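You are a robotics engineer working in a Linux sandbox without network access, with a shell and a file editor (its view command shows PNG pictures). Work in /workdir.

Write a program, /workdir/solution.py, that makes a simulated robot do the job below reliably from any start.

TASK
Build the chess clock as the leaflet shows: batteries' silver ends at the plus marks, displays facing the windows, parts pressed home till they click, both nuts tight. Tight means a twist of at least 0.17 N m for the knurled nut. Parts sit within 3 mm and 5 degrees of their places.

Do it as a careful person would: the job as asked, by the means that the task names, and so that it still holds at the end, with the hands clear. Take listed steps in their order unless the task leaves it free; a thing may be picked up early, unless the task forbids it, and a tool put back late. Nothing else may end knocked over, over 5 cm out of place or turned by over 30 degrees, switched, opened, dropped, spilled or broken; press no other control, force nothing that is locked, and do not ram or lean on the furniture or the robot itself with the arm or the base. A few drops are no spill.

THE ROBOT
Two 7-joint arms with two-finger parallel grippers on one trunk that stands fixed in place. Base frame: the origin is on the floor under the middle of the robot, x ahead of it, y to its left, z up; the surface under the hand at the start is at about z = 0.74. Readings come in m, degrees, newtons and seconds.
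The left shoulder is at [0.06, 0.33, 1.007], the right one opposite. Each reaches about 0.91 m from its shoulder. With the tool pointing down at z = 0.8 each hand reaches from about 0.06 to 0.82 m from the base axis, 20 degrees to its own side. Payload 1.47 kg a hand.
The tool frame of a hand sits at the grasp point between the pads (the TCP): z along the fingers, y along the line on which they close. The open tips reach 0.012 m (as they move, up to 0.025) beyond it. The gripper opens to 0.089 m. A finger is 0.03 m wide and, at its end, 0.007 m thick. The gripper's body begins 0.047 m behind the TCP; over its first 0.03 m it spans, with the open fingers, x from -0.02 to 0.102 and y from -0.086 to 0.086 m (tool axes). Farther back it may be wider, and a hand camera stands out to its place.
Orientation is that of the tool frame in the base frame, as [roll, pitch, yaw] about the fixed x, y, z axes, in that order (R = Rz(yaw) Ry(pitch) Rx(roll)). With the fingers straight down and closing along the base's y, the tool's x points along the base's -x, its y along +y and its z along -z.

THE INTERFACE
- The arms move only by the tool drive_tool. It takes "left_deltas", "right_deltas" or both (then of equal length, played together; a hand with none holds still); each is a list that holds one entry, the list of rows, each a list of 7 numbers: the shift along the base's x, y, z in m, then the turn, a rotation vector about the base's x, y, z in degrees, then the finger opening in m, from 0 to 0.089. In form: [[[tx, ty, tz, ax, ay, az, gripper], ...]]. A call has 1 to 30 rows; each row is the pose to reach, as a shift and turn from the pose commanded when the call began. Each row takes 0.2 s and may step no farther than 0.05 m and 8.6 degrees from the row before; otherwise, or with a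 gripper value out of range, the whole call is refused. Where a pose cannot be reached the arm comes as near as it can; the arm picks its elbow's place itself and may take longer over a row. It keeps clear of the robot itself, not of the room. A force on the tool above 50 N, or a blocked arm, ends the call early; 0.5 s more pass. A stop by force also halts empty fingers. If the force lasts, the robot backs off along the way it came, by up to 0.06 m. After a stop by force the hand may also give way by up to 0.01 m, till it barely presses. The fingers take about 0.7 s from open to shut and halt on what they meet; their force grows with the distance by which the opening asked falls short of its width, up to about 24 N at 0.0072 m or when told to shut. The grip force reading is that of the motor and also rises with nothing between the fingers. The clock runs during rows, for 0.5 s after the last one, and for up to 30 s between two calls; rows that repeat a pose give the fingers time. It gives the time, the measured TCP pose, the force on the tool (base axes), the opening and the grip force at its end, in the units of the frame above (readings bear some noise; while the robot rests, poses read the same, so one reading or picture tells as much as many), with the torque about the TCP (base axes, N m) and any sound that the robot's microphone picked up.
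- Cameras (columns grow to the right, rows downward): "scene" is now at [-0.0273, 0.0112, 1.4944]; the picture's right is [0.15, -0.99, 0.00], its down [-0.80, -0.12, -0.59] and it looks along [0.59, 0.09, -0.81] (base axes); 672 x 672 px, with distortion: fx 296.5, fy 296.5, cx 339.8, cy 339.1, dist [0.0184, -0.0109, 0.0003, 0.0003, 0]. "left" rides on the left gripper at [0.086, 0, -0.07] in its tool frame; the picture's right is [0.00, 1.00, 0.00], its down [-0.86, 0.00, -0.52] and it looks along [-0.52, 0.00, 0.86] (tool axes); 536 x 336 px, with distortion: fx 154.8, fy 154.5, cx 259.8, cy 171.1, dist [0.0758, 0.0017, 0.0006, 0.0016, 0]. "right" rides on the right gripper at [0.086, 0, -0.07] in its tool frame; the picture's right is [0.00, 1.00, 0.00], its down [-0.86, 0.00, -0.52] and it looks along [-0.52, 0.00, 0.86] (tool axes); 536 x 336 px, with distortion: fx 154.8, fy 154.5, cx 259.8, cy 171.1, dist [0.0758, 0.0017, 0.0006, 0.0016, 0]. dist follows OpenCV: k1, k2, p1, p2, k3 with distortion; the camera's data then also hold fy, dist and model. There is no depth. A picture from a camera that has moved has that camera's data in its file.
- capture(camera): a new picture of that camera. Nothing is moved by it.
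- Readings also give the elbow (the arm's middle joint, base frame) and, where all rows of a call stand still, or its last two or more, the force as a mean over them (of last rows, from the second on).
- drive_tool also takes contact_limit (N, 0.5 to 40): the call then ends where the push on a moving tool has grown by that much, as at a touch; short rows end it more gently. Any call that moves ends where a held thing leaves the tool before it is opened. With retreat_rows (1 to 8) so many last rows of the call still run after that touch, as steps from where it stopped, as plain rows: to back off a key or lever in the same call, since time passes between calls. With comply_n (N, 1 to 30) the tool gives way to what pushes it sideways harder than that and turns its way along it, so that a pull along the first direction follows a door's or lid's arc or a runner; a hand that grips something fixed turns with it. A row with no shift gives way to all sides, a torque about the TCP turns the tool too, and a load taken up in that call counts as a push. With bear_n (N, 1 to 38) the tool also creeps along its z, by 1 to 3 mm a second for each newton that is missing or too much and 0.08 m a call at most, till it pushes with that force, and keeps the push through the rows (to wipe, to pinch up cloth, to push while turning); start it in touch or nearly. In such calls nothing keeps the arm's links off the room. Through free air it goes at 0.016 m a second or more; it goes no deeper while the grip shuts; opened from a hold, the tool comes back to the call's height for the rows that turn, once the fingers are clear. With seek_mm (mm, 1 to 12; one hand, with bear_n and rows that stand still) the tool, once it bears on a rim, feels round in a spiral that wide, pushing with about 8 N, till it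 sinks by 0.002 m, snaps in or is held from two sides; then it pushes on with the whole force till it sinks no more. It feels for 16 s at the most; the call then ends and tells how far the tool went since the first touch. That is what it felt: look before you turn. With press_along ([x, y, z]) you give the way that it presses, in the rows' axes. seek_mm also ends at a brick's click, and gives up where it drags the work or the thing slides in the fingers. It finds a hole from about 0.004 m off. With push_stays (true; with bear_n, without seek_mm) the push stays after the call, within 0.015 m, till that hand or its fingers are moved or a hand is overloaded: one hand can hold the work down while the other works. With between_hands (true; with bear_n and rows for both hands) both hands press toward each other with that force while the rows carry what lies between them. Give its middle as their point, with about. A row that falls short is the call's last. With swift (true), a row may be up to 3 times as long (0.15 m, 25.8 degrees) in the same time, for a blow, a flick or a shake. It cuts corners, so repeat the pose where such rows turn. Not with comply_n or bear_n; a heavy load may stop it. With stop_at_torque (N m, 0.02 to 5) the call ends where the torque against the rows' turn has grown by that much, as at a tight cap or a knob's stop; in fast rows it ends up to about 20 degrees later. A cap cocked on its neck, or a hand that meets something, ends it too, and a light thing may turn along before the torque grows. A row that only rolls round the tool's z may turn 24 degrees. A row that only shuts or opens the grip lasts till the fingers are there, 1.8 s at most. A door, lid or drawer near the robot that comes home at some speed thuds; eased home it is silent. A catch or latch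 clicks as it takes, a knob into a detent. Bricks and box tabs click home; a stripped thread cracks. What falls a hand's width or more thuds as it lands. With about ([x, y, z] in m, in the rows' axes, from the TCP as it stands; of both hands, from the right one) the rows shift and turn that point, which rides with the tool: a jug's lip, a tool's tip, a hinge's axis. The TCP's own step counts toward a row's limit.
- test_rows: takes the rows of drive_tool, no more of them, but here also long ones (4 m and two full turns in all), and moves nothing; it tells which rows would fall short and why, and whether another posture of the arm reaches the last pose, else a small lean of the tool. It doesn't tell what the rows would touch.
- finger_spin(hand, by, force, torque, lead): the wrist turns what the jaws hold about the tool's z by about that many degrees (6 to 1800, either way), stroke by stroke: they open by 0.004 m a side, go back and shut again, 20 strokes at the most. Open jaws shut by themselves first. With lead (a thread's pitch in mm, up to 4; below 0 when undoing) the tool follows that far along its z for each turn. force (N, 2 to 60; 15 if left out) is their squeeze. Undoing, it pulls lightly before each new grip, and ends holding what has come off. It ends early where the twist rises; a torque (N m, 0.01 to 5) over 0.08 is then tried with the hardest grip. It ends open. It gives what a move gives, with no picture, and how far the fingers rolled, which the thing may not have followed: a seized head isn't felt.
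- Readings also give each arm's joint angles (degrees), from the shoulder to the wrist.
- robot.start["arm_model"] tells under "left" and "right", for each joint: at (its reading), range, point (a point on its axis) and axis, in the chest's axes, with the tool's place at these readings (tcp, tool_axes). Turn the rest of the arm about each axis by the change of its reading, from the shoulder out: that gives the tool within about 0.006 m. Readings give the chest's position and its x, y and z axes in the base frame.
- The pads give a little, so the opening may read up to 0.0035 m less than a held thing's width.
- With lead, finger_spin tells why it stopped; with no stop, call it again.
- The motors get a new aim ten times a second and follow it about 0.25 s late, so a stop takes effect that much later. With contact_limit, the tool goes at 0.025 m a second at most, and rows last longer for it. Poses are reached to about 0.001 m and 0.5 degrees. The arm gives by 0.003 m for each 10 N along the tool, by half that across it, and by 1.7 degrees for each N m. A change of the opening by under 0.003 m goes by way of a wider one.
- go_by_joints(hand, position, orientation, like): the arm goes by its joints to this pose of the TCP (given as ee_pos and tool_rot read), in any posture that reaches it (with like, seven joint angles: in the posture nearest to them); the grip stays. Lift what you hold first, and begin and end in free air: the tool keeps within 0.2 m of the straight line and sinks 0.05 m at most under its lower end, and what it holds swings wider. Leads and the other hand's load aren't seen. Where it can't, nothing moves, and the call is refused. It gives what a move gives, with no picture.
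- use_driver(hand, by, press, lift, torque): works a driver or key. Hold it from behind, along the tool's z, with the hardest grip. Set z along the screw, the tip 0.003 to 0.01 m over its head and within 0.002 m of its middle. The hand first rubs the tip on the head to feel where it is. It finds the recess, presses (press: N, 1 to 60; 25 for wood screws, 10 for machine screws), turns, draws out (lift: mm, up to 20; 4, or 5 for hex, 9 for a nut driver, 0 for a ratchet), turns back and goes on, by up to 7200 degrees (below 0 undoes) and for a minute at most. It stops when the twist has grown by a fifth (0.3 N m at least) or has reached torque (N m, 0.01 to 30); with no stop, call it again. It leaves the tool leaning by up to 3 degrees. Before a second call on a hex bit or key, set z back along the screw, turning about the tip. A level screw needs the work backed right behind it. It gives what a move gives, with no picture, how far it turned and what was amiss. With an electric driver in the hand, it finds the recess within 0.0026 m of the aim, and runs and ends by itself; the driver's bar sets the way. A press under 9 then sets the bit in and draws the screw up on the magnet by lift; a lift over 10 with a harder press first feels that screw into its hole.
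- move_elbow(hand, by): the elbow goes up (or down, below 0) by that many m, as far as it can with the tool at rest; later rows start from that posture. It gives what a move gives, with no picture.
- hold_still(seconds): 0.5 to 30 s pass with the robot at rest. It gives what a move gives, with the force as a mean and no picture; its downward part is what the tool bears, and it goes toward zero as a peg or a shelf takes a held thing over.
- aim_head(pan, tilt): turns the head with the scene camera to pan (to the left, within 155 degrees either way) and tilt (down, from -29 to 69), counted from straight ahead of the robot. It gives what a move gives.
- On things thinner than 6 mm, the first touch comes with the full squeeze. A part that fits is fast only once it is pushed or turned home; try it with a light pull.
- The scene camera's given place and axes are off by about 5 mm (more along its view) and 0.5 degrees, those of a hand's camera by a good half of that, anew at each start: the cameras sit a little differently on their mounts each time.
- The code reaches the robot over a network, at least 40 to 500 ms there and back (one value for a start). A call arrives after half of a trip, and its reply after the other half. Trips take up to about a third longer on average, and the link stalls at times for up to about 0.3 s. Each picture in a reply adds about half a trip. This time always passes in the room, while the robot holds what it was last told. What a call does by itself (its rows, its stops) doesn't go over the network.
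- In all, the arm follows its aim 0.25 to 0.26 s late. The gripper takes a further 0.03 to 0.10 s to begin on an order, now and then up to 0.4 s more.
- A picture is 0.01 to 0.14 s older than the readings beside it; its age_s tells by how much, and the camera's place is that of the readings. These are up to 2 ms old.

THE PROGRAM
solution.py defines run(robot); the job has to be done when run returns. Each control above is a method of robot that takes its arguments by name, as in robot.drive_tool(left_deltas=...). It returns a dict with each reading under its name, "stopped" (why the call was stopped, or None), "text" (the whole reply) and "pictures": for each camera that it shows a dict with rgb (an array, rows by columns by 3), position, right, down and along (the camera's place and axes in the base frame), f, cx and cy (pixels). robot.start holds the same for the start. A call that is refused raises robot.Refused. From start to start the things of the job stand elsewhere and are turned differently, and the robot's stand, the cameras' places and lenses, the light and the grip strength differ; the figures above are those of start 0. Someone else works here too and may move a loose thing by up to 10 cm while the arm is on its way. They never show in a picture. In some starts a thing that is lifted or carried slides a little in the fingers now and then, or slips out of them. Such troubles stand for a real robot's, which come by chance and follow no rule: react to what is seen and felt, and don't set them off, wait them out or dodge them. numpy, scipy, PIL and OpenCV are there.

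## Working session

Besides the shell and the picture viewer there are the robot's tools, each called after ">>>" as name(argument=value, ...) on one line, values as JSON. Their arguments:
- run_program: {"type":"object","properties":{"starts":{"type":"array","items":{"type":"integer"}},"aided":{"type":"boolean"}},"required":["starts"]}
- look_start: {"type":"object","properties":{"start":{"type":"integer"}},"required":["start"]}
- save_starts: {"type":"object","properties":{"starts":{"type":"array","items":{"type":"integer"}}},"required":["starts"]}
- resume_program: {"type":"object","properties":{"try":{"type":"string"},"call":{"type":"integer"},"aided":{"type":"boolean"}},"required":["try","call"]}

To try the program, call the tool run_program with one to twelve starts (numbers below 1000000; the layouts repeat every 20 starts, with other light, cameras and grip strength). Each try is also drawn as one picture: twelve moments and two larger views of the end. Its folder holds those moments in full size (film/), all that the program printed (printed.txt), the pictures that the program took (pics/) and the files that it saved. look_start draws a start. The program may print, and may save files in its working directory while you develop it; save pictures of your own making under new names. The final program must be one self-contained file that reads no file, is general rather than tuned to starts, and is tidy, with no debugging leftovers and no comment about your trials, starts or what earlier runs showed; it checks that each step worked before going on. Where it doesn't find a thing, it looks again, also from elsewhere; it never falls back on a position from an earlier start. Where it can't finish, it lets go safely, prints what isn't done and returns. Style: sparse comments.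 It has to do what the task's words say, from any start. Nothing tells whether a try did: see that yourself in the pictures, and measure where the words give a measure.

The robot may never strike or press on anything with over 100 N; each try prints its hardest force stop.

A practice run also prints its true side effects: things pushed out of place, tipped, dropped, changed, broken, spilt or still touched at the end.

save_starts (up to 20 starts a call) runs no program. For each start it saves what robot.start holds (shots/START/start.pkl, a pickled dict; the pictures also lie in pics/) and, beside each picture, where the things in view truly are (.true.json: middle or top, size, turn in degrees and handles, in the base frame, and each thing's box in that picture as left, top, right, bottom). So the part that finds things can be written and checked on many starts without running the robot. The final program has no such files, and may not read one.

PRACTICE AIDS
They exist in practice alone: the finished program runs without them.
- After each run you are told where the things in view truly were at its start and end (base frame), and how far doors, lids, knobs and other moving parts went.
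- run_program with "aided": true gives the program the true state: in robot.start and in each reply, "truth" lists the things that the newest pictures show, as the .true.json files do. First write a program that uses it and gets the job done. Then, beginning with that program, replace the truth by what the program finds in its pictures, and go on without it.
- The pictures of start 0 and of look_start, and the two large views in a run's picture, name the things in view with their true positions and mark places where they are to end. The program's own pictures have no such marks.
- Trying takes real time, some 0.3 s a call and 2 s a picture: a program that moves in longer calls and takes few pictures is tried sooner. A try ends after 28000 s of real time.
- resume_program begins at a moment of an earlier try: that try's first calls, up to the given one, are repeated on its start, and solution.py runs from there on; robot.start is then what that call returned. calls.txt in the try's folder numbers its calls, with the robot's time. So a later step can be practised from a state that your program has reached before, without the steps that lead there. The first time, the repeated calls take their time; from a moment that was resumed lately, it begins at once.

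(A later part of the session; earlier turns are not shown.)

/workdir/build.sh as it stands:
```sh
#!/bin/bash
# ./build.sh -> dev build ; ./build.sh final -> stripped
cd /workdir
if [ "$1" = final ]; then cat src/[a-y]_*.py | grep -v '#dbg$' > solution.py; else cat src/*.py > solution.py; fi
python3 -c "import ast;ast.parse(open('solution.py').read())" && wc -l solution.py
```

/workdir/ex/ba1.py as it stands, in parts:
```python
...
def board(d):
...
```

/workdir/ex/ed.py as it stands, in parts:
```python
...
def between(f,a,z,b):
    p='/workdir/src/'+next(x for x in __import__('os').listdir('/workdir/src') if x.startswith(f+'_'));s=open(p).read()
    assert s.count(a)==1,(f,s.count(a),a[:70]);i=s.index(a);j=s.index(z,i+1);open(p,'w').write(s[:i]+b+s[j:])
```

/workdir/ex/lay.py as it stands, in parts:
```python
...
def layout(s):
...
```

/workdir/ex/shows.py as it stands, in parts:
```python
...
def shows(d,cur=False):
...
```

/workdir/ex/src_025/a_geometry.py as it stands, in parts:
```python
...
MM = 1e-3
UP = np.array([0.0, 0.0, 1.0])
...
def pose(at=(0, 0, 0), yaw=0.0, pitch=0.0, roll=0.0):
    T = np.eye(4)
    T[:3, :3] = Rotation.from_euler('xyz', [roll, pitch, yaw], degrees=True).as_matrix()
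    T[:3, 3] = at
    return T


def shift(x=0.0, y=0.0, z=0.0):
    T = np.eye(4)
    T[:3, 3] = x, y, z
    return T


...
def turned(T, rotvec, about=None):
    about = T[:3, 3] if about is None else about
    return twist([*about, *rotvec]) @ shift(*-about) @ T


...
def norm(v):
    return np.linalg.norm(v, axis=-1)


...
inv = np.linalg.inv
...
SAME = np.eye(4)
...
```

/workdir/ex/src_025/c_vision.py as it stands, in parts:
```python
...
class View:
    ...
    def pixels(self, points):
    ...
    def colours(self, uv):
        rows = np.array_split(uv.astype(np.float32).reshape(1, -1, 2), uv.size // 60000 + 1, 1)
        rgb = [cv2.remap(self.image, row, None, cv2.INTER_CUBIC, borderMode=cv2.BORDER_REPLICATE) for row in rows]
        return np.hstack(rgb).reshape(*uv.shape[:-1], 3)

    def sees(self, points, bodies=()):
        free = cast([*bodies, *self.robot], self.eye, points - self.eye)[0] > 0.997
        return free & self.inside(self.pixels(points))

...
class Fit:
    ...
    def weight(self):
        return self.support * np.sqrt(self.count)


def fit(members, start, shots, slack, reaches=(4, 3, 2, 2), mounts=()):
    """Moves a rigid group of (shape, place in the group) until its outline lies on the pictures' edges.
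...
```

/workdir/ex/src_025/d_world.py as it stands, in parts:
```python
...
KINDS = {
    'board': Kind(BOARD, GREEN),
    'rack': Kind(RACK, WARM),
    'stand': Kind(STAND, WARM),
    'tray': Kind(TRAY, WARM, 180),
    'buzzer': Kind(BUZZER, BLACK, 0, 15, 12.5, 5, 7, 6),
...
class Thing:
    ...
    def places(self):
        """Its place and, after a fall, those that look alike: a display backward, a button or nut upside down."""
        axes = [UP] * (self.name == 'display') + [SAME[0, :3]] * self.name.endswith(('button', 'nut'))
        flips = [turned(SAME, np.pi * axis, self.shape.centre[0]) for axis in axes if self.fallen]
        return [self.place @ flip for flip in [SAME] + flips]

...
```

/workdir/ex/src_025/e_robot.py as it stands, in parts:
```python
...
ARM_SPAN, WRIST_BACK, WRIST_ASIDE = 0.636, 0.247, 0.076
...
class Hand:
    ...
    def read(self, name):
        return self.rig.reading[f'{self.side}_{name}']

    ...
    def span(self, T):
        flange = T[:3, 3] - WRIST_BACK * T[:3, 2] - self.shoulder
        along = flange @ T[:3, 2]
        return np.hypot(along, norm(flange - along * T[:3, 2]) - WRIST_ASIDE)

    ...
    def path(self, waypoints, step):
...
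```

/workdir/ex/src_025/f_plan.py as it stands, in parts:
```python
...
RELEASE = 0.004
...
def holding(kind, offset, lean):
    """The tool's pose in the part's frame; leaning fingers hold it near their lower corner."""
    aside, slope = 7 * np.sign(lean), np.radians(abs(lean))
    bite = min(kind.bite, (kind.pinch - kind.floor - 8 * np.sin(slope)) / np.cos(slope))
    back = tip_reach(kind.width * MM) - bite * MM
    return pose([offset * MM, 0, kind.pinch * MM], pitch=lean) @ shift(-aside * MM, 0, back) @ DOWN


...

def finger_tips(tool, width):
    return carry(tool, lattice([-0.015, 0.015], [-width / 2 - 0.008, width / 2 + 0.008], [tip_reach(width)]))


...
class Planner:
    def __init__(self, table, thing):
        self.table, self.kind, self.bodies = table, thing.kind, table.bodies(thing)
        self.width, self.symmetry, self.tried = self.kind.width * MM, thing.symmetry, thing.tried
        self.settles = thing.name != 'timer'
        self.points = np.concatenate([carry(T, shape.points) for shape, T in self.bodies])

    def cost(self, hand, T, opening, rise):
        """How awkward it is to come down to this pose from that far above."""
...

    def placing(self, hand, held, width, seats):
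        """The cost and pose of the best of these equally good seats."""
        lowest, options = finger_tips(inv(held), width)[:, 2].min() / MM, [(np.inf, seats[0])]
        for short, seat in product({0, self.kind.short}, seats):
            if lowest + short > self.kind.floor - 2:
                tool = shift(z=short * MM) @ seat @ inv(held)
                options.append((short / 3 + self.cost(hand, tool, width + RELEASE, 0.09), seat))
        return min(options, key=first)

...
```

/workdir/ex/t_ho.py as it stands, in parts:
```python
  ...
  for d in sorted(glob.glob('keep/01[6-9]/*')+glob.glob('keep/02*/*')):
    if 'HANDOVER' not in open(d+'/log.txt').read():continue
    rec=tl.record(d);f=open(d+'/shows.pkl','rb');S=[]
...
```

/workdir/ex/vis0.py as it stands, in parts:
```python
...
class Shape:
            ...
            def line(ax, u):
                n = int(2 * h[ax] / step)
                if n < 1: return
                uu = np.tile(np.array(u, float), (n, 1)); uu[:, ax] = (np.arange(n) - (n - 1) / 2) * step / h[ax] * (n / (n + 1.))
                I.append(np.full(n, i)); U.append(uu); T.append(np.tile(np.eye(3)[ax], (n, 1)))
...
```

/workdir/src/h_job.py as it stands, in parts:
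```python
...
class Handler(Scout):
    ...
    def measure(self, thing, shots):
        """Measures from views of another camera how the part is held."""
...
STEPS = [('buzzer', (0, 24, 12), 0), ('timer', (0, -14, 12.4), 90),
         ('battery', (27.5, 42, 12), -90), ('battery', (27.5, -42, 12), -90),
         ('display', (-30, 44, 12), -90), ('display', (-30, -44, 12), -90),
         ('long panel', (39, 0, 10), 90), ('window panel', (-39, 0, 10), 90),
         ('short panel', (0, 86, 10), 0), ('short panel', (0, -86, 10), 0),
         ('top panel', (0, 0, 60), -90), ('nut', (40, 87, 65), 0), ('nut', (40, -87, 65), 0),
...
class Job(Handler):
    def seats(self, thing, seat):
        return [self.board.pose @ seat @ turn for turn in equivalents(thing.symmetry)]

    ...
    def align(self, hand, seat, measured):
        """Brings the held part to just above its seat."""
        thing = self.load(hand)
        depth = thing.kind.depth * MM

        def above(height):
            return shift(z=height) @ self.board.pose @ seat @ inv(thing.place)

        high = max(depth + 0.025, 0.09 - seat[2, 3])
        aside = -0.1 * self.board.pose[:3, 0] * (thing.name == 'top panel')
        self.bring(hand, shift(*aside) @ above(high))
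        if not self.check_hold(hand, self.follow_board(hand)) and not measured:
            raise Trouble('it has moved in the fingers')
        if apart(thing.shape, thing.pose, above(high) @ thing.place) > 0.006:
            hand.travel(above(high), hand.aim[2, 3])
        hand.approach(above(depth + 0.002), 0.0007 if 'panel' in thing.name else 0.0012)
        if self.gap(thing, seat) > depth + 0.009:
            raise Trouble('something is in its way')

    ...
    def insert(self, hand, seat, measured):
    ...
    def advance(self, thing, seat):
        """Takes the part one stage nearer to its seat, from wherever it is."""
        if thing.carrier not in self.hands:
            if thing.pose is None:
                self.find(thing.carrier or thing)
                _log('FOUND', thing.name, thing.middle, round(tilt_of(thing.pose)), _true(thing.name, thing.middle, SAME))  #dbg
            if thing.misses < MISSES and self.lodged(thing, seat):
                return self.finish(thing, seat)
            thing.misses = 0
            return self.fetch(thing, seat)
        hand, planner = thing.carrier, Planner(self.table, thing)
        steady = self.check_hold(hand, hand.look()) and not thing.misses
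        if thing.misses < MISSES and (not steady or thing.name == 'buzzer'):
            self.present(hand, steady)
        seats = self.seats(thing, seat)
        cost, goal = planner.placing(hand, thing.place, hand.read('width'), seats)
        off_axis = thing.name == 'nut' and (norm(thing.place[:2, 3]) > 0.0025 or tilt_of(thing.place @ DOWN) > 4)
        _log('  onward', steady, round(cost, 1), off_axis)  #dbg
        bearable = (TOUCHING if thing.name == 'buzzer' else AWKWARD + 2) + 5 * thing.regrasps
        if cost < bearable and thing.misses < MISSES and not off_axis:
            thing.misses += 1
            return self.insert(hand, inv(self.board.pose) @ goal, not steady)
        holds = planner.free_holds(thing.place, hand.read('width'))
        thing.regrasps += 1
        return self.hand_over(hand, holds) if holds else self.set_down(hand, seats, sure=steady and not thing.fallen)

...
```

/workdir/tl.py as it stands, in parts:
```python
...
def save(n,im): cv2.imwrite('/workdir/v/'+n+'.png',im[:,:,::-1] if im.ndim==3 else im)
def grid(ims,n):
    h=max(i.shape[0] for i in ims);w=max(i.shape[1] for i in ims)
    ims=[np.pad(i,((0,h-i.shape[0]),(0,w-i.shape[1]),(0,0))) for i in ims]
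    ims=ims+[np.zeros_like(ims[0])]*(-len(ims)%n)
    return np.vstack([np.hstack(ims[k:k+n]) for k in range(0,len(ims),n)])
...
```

```bash
cd /workdir; python3 - <<'E'
import sys; sys.path.insert(0,'/workdir/ex'); from ed import *
between('d','        """Its place and, after a fall','    def most_upright','''        """Its place and those that it may have been mistaken for: end for end, or after a fall upside down."""
        axes = [UP] * (self.name == 'battery' or self.fallen and self.name == 'display')
        axes += [SAME[0, :3]] * (self.fallen and self.name.endswith(('button', 'nut')))
        return [self.place] + [self.place @ turned(SAME, np.pi * axis, self.shape.centre[0]) for axis in axes]

''')
E
cat > ex/t_bat.py <<'E'
import sys,glob;sys.path[:0]=['/workdir','/workdir/ex']
from shows import *
for d in sys.argv[1:]:
    G,out=shows(d,True);inv,fit,SAME=G['inv'],G['fit'],G['SAME'];line=[]
    for n,tag,v,b,o,names in out:
        if names[0]!='battery':continue
        sh,T=b[0];flip=G['turned'](SAME,np.pi*G['UP'],sh.centre[0])
        if tag=='hold':
            F=min((U for w,U in v.robot),key=lambda U:np.linalg.norm((U-T)[:3,3]));P=inv(F)@T
            r=[fit([(sh,SAME)],Q,[(v,F,o)],np.array([0.001, 0.0008, 0.0004, 0.1, 0.3, 0.4])) for Q in (P,P@flip)]
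            line.append(f'h{n}:{r[0].support:.2f}/{r[1].support:.2f}={r[1].weight()/r[0].weight():.2f}')
    print(d[-4:],' '.join(line),flush=True)
E
export OMP_NUM_THREADS=1; (python3 ex/t_bat.py keep/024/* > /tmp/a.txt &  python3 ex/t_bat.py keep/025/* > /tmp/b.txt; wait); cat /tmp/a.txt /tmp/b.txt
```

```text
1000 h130:0.69/0.57=0.80 h132:0.94/0.57=0.61 h153:0.71/0.63=0.83 h156:0.75/0.50=0.52
1001 h168:0.54/0.41=0.83 h170:0.93/0.51=0.56 h189:0.56/0.55=0.90 h191:0.73/0.47=0.53
1003 h163:0.81/0.53=0.67 h165:0.60/0.22=0.41 h191:0.50/0.39=0.71 h193:0.72/0.40=0.44
1005 h250:0.79/0.60=0.81 h253:0.50/0.41=0.76 h276:0.48/0.40=0.85 h279:0.92/0.27=0.33
1006 h166:0.69/0.61=0.92 h168:1.00/0.64=0.68 h188:0.57/0.67=0.92 h190:0.67/0.36=0.44
1007 h116:0.72/0.40=0.52 h118:0.77/0.32=0.37 h141:0.52/0.41=0.77 h143:0.51/0.39=0.86
1008 h191:0.75/0.61=0.87 h193:0.69/0.36=0.52 h216:0.66/0.55=0.75 h219:0.72/0.38=0.49
1009 h171:0.46/0.31=0.79 h185:0.69/0.36=0.52 h224:0.65/0.44=0.75 h227:0.46/0.33=0.68 h229:0.72/0.42=0.61 h243:0.51/0.19=0.41
1010 h165:0.51/0.41=0.73 h167:0.83/0.53=0.66 h191:0.44/0.51=0.96 h205:0.68/0.43=0.58
1011 h161:0.64/0.32=0.50 h163:0.74/0.15=0.22 h184:0.61/0.38=0.68 h186:0.67/0.59=0.93
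1012 h170:0.77/0.31=0.44 h173:0.62/0.16=0.30 h199:0.67/0.45=0.75 h201:0.76/0.48=0.68
1019 h122:0.73/0.45=0.67 h124:0.89/0.33=0.45 h143:0.45/0.28=0.60 h155:0.72/0.26=0.41
1022 h152:0.79/0.50=0.68 h154:0.66/0.21=0.38 h177:0.73/0.49=0.73 h180:0.60/0.37=0.58
1024 h151:0.63/0.63=1.04 h153:0.82/0.54=0.72 h174:0.38/0.61=1.52 h188:0.43/0.86=2.15 h191:0.29/0.68=2.37 h203:0.39/0.83=2.21 h206:0.45/0.87=1.78 h218:0.40/0.76=1.98 h221:0.33/0.68=2.04 h252:0.39/0.39=0.91 h278:0.83/0.58=0.74 h280:0.54/0.41=0.80
1025 h177:0.94/0.68=0.82 h179:0.79/0.33=0.49 h199:0.71/0.59=0.80 h202:0.93/0.28=0.33
1026 h178:0.76/0.61=0.83 h180:1.00/0.57=0.57 h205:0.70/0.52=0.69 h207:0.73/0.49=0.53
1029 h124:0.60/0.39=0.72 h126:0.62/0.37=0.57 h150:0.66/0.48=0.80 h153:0.64/0.43=0.65
1032 h257:0.97/0.42=0.49 h260:0.77/0.30=0.45 h283:0.60/0.50=0.92 h285:0.76/0.51=0.77
1033 h142:0.72/0.50=0.74 h145:0.99/0.66=0.73 h168:0.47/0.31=0.50 h170:0.71/0.37=0.48
1034 h172:0.65/0.58=0.95 h174:0.94/0.61=0.70 h201:0.79/0.56=0.75 h203:0.69/0.47=0.75
1035 h147:0.56/0.44=0.82 h149:0.75/0.45=0.64 h178:0.45/0.32=0.72 h190:0.70/0.46=0.48
1036 h140:0.56/0.55=1.02 h142:0.81/0.51=0.66 h161:0.46/0.47=0.96 h163:0.83/0.27=0.35
1037 h148:0.80/0.41=0.50 h151:0.62/0.14=0.25 h175:0.53/0.45=0.80 h177:0.56/0.40=0.75
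1038 h144:0.55/0.40=0.75 h146:0.83/0.48=0.61 h170:0.88/0.49=0.62 h173:0.73/0.39=0.69
```

```bash
cd /workdir; cat > ex/t_bat2.py <<'E'
import sys,glob,io,contextlib;sys.path[:0]=['/workdir','/workdir/ex']
from shows import *
for d in sys.argv[1:]:
    G,out=shows(d,True);inv=G['inv'];S={}
    for n,tag,v,b,o,names in out:
        if names[0]=='battery' and tag=='shown':
            T=b[0][1];F=min((U for w,U in v.robot),key=lambda U:np.linalg.norm((U-T)[:3,3]));S.setdefault(n,[]).append((v,F,inv(F)@T))
    for n,l in S.items():
      for flip in (0,1):
        t=G['Thing']('battery');t.place=l[0][2];t.place=t.places()[flip]
        print(d[-4:],n,flip,end=' ');G['Handler'].measure(None,t,[(v,F,None) for v,F,P in l])
E
export OMP_NUM_THREADS=1; python3 ex/t_bat2.py keep/025/*1024 keep/025/*1035 keep/024/*1009 keep/024/*1010 keep/024/*1019
```

```text
1024 181 0 [0]   shown 0.78 111 -14.99 0.21 -0.73 4.03 0.01 -179.94 
1024 181 1 [0]   shown 0.79 112 -0.31 -0.21 -0.74 -0.00 2.57 0.01 
1024 198 0 [0]   shown 0.84 116 -15.30 0.37 -0.34 1.81 0.00 -179.98 
1024 198 1 [0]   shown 0.84 116 -0.00 -0.37 -0.34 -0.00 1.15 0.01 
1024 213 0 [0]   shown 0.78 118 -15.44 0.27 0.17 -0.16 0.00 -179.93 
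1024 213 1 [0]   shown 0.78 118 0.14 -0.27 0.17 -0.00 -0.10 0.07 
1035 185 0 [0]   shown 0.79 148 -0.19 0.03 0.43 0.02 1.31 -0.10 
1035 185 1 [0]   shown 0.77 150 -15.32 -0.09 -0.02 -0.00 -0.00 179.91 
1009 178 0 [0]   shown 0.99 113 0.02 -0.06 0.05 -0.00 -0.15 -0.14 
1009 178 1 [0]   shown 0.96 113 -15.30 0.01 0.01 0.12 0.00 179.86 
1009 238 0 [0]   shown 0.74 130 0.09 -0.20 -0.25 -0.00 -0.67 0.09 
1009 238 1 [0]   shown 0.72 130 -15.38 0.23 -0.24 -0.96 0.00 -179.91 
1010 198 0 [0]   shown 0.6 163 0.10 0.26 -0.10 0.00 -0.17 -0.19 
1010 198 1 [0]   shown 0.6 163 -15.40 -0.26 -0.10 0.26 0.00 179.81 
1019 150 0 [0]   shown 0.81 144 -0.09 -0.03 0.20 0.00 0.59 0.11 
1019 150 1 [0]   shown 0.81 144 -15.21 0.03 0.20 0.92 -0.00 -179.89 
```

```bash
cd /workdir; python3 - <<'E'
import sys; sys.path.insert(0,'/workdir/ex'); from ed import *
sub('f','''def finger_tips(''','''def hover(kind, height):
    """How far above a seat of that height the part is lined up."""
    return max(kind.depth * MM + 0.025, 0.09 - height)


def finger_tips(''')
sub('f','''    def placing(self, hand, held, width, seats):
        """The cost and pose of the best of these equally good seats."""''','''    def placing(self, hand, held, width, seats, spare=0.012):
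        """The cost and pose of the best of these equally good seats, with that much headroom to spare."""''')
sub('f','''                options.append((short / 3 + self.cost(hand, tool, width + RELEASE, 0.09), seat))''',
'''                rise = hover(self.kind, seat[2, 3] - self.table.z) - short * MM + spare
                options.append((short / 3 + self.cost(hand, tool, width + RELEASE, rise), seat))''')
sub('h',"high = max(depth + 0.025, 0.09 - seat[2, 3])","high = hover(thing.kind, seat[2, 3])")
sub('h',"planner.placing(hand, thing.place, hand.read('width'), seats)","planner.placing(hand, thing.place, hand.read('width'), seats, spare=0)")
E
export OMP_NUM_THREADS=1; (python3 ex/lay.py 0 1 2 3 4 5 6 7 8 9 > /tmp/a.txt & python3 ex/lay.py 10 11 12 13 14 15 16 17 18 19 > /tmp/b.txt; wait); cat /tmp/a.txt /tmp/b.txt
cat > ex/t_margin.py <<'E'
import sys;sys.path[:0]=['/workdir/ex']
from lay import *
for s in (2,5,12,19):
    job=layout(s);out=[]
    for name,at,yaw in STEPS:
        k=KINDS[name];seat=job.board.pose@pose(np.array(at)*MM,yaw)
        T=shift(z=hover(k,at[2]*MM)+.012)@seat@holding(k,0,0)
        out.append(f"{name[:4]}:"+'/'.join(str(round((ARM_SPAN-h.span(T))*1000)) for h in job.hands))
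    print(s,job.board.pose[:2,3],' '.join(out))
E
python3 ex/t_margin.py
```

```text
0 [0.48 0.1 ] 10s 
1 [ 0.48 -0.1 ] 10s 
2 [0.64 0.05] 10s batte:6(p4 l0 a0) top p:inf nut:6(p0 l0 a9)
3 [0.54 0.05] 9s batte:6(p4 l0 a0)
4 [0.54 0.1 ] 12s batte:6(p4 l0 a0)
5 [ 0.64 -0.1 ] 9s batte:10(p4 l8 a6) batte:6(p4 l8 a0) batte:8(p4 l16 a0) batte:13(p9 l16 a0)
6 [0.64 0.05] 8s batte:6(p4 l0 a0) batte:6(p4 l0 a0) long :6(p0 l0 a6)
7 [ 0.58 -0.05] 12s batte:6(p4 l0 a0) batte:6(p4 l0 a0) batte:9(p3 l26 a0) batte:13(p5 l26 a3)
8 [ 0.54 -0.05] 12s batte:6(p4 l0 a0)
9 [0.64 0.05] 12s batte:6(p4 l0 a0) top p:inf black:7(p0 l36 a0)
10 [0.54 0.05] 16s batte:6(p4 l0 a0) batte:6(p4 l0 a0) batte:6(p3 l0 a0) red b:9(p0 l36 a0)
11 [ 0.48 -0.05] 12s batte:6(p4 l0 a0) batte:6(p4 l0 a0) batte:11(p5 l26 a0)
12 [0.64 0.  ] 10s timer:23(p3 l26 a6) batte:6(p4 l0 a0) batte:6(p4 l8 a0) batte:6(p4 l8 a0) long :7(p0 l0 a9) nut:inf
13 [0.64 0.05] 9s batte:6(p4 l0 a0) batte:6(p4 l0 a0) long :6(p0 l0 a6) top p:8(p0 l26 a3)
14 [0.54 0.  ] 10s batte:6(p4 l0 a0)
15 [ 0.48 -0.05] 9s batte:6(p4 l0 a0) batte:6(p4 l0 a0)
16 [0.58 0.05] 9s batte:6(p4 l0 a0)
17 [ 0.58 -0.05] 10s batte:6(p4 l0 a0)
18 [ 0.54 -0.1 ] 14s batte:6(p4 l0 a0) batte:6(p4 l0 a0)
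19 [ 0.64 -0.05] 8s batte:6(p4 l0 a0) batte:6(p4 l0 a0) batte:13(p5 l26 a0) batte:8(p4 l16 a0) nut:inf
2 [0.64 0.05] buzz:71/-1 time:55/20 batt:54/-33 batt:19/11 disp:103/8 disp:64/57 long:21/-25 wind:87/36 shor:87/-43 shor:14/49 top :59/11 nut:55/-71 nut:-15/19 whit:80/-18 blac:36/38 yell:33/-14 red :86/35
5 [ 0.64 -0.1 ] buzz:-2/72 time:-24/86 batt:-14/41 batt:-62/70 disp:31/87 disp:-23/120 long:-52/40 wind:7/108 shor:26/39 shor:-75/101 top :-18/79 nut:-4/9 nut:-101/68 whit:12/59 blac:-49/97 yell:-41/52 red :6/107
12 [0.64 0.  ] buzz:49/26 time:31/45 batt:34/-6 batt:-6/34 disp:82/37 disp:37/81 long:-1/-1 wind:63/63 shor:70/-13 shor:-13/70 top :36/36 nut:38/-42 nut:-42/38 whit:61/10 blac:10/61 yell:11/11 red :62/62
19 [ 0.64 -0.05] buzz:25/50 time:5/67 batt:11/19 batt:-33/53 disp:57/63 disp:8/102 long:-25/21 wind:36/87 shor:49/14 shor:-43/87 top :11/59 nut:19/-16 nut:-71/55 whit:38/36 blac:-18/80 yell:-14/33 red :35/86
```

```bash
cd /workdir; python3 - <<'E'
import sys; sys.path.insert(0,'/workdir/ex'); from ed import *
sub('f',"self.settles = thing.name != 'timer'","self.settles = thing.name not in ('timer', 'nut')")
E
cat > ex/t_pol.py <<'E'
"""rectified board view after the second display, for each run dir"""
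import sys,re;sys.path[:0]=['/workdir','/workdir/ex']
from shows import *
ims=[]
for d in sys.argv[1:]:
    G,out=shows(d);L=open(d+'/log.txt').read();m=re.findall(r'\[(\d+)\] DONE battery',L)
    if len(m)<2:continue
    e=re.findall(r'\[(\d+)\] DONE long',L);e=int(e[0]) if e else 9999
    c=[(v,b[0][1]) for n,tag,v,b,o,names in out if tag=='board' and int(m[1])<=n<e]
    pts=G['lattice']([.013,.0275],np.linspace(-.07,.07,15),[.026])
    v,T=max(c,key=lambda x:x[0].sees(G['carry'](x[1],pts)).sum()-30*abs((G['inv'](x[1])@x[0].camera)[0,3]))
    I,J=np.meshgrid(np.linspace(.05,-.05,170),np.linspace(.1,-.1,340),indexing='ij')
    im=v.colours(v.pixels(G['carry'](T,np.stack([I,J,0*I+.014],-1))))*150/v.grey
    im=(255*(np.clip(im,0,255)/255)**.7).astype(np.uint8).copy();cv2.putText(im,d[-4:],(2,14),0,.5,(255,255,0),1);ims.append(im)
tl.save('a',tl.grid(ims,4))
E
OMP_NUM_THREADS=1 python3 ex/t_pol.py keep/025/*
```

```text
(no output)
```

View /workdir/v/a.png

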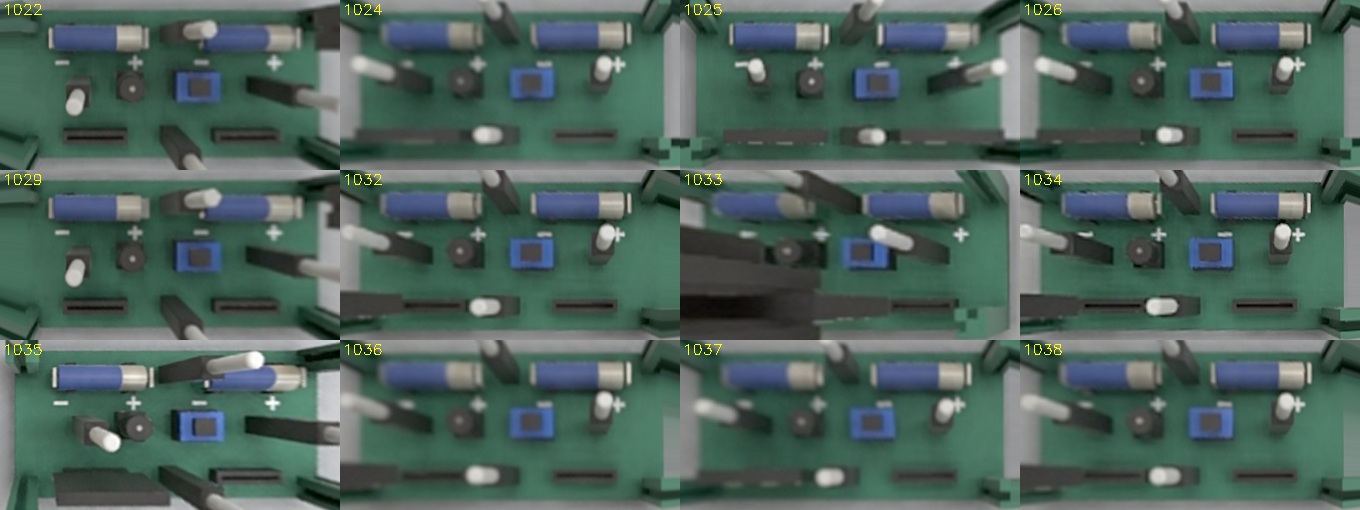

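```bash
cd /workdir; ls keep/025/025_start1024 keep/025/025_start1024/film; python3 -c "
import cv2,glob
for f in sorted(glob.glob('keep/025/025_start1024/film/*'))[-3:]+['keep/025/025_start1024/film.png']: print(f,cv2.imread(f).shape if f.endswith(('png','jpg')) else '')"
```

```text
keep/025/025_start1024:
calls.txt
film
film.png
log.txt
pics
printed.txt
record.pkl
shows.pkl
solution.py

keep/025/025_start1024/film:
00_0s.png
01_59s.png
02_107s.png
03_168s.png
04_271s.png
05_429s.png
06_597s.png
07_838s.png
08_1042s.png
09_1284s.png
10_1504s.png
11_1875s.png
keep/025/025_start1024/film/09_1284s.png (400, 640, 3)
keep/025/025_start1024/film/10_1504s.png (400, 640, 3)
keep/025/025_start1024/film/11_1875s.png (400, 640, 3)
keep/025/025_start1024/film.png (1000, 1280, 3)
```

View /workdir/keep/025/025_start1024/film.png

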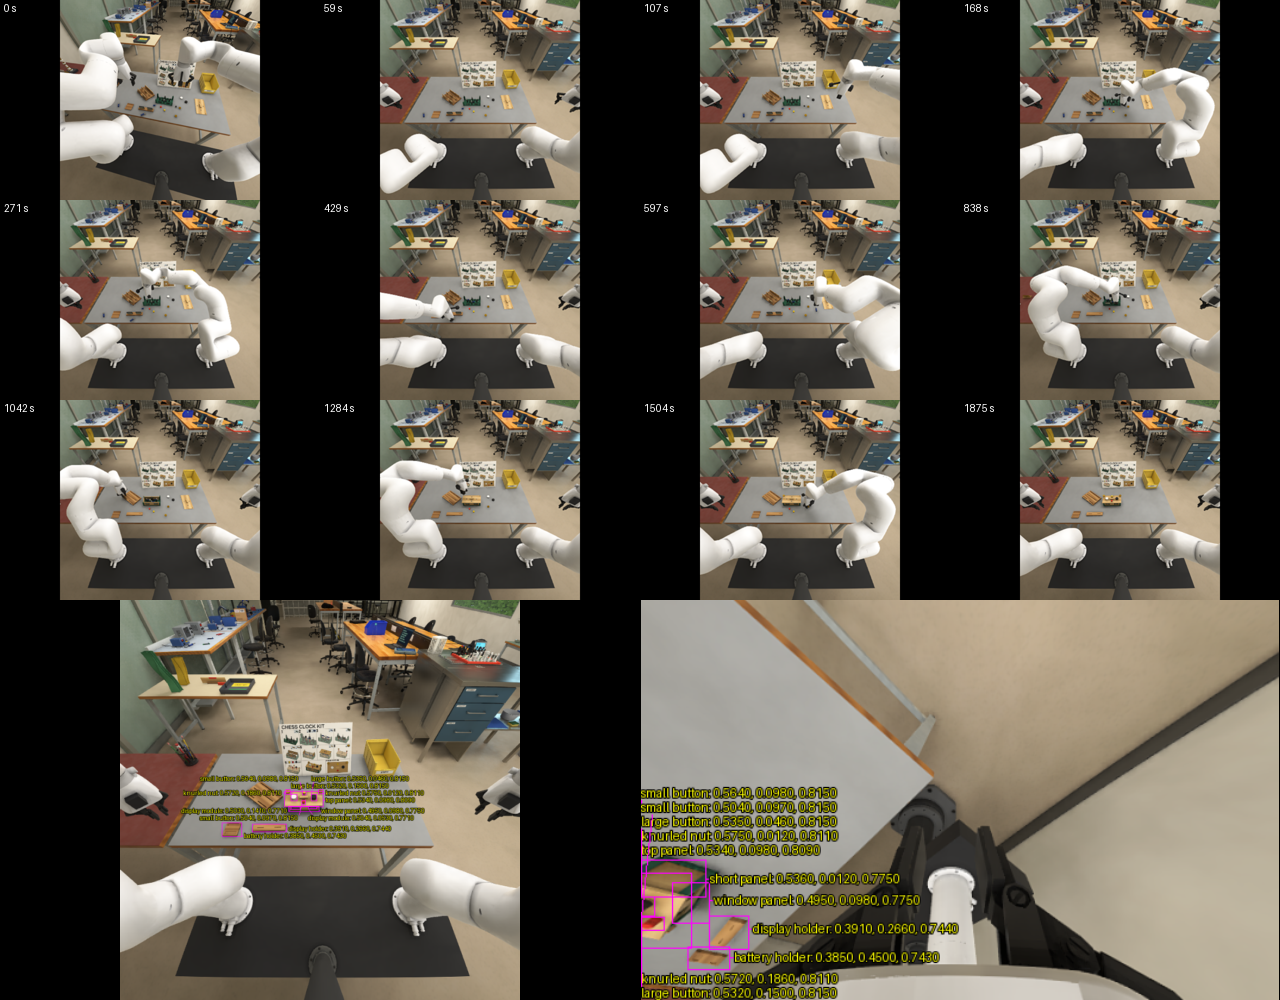

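```bash
cd /workdir; ./build.sh; cp -r src ex/src_026
```

```text
1993 solution.py
```

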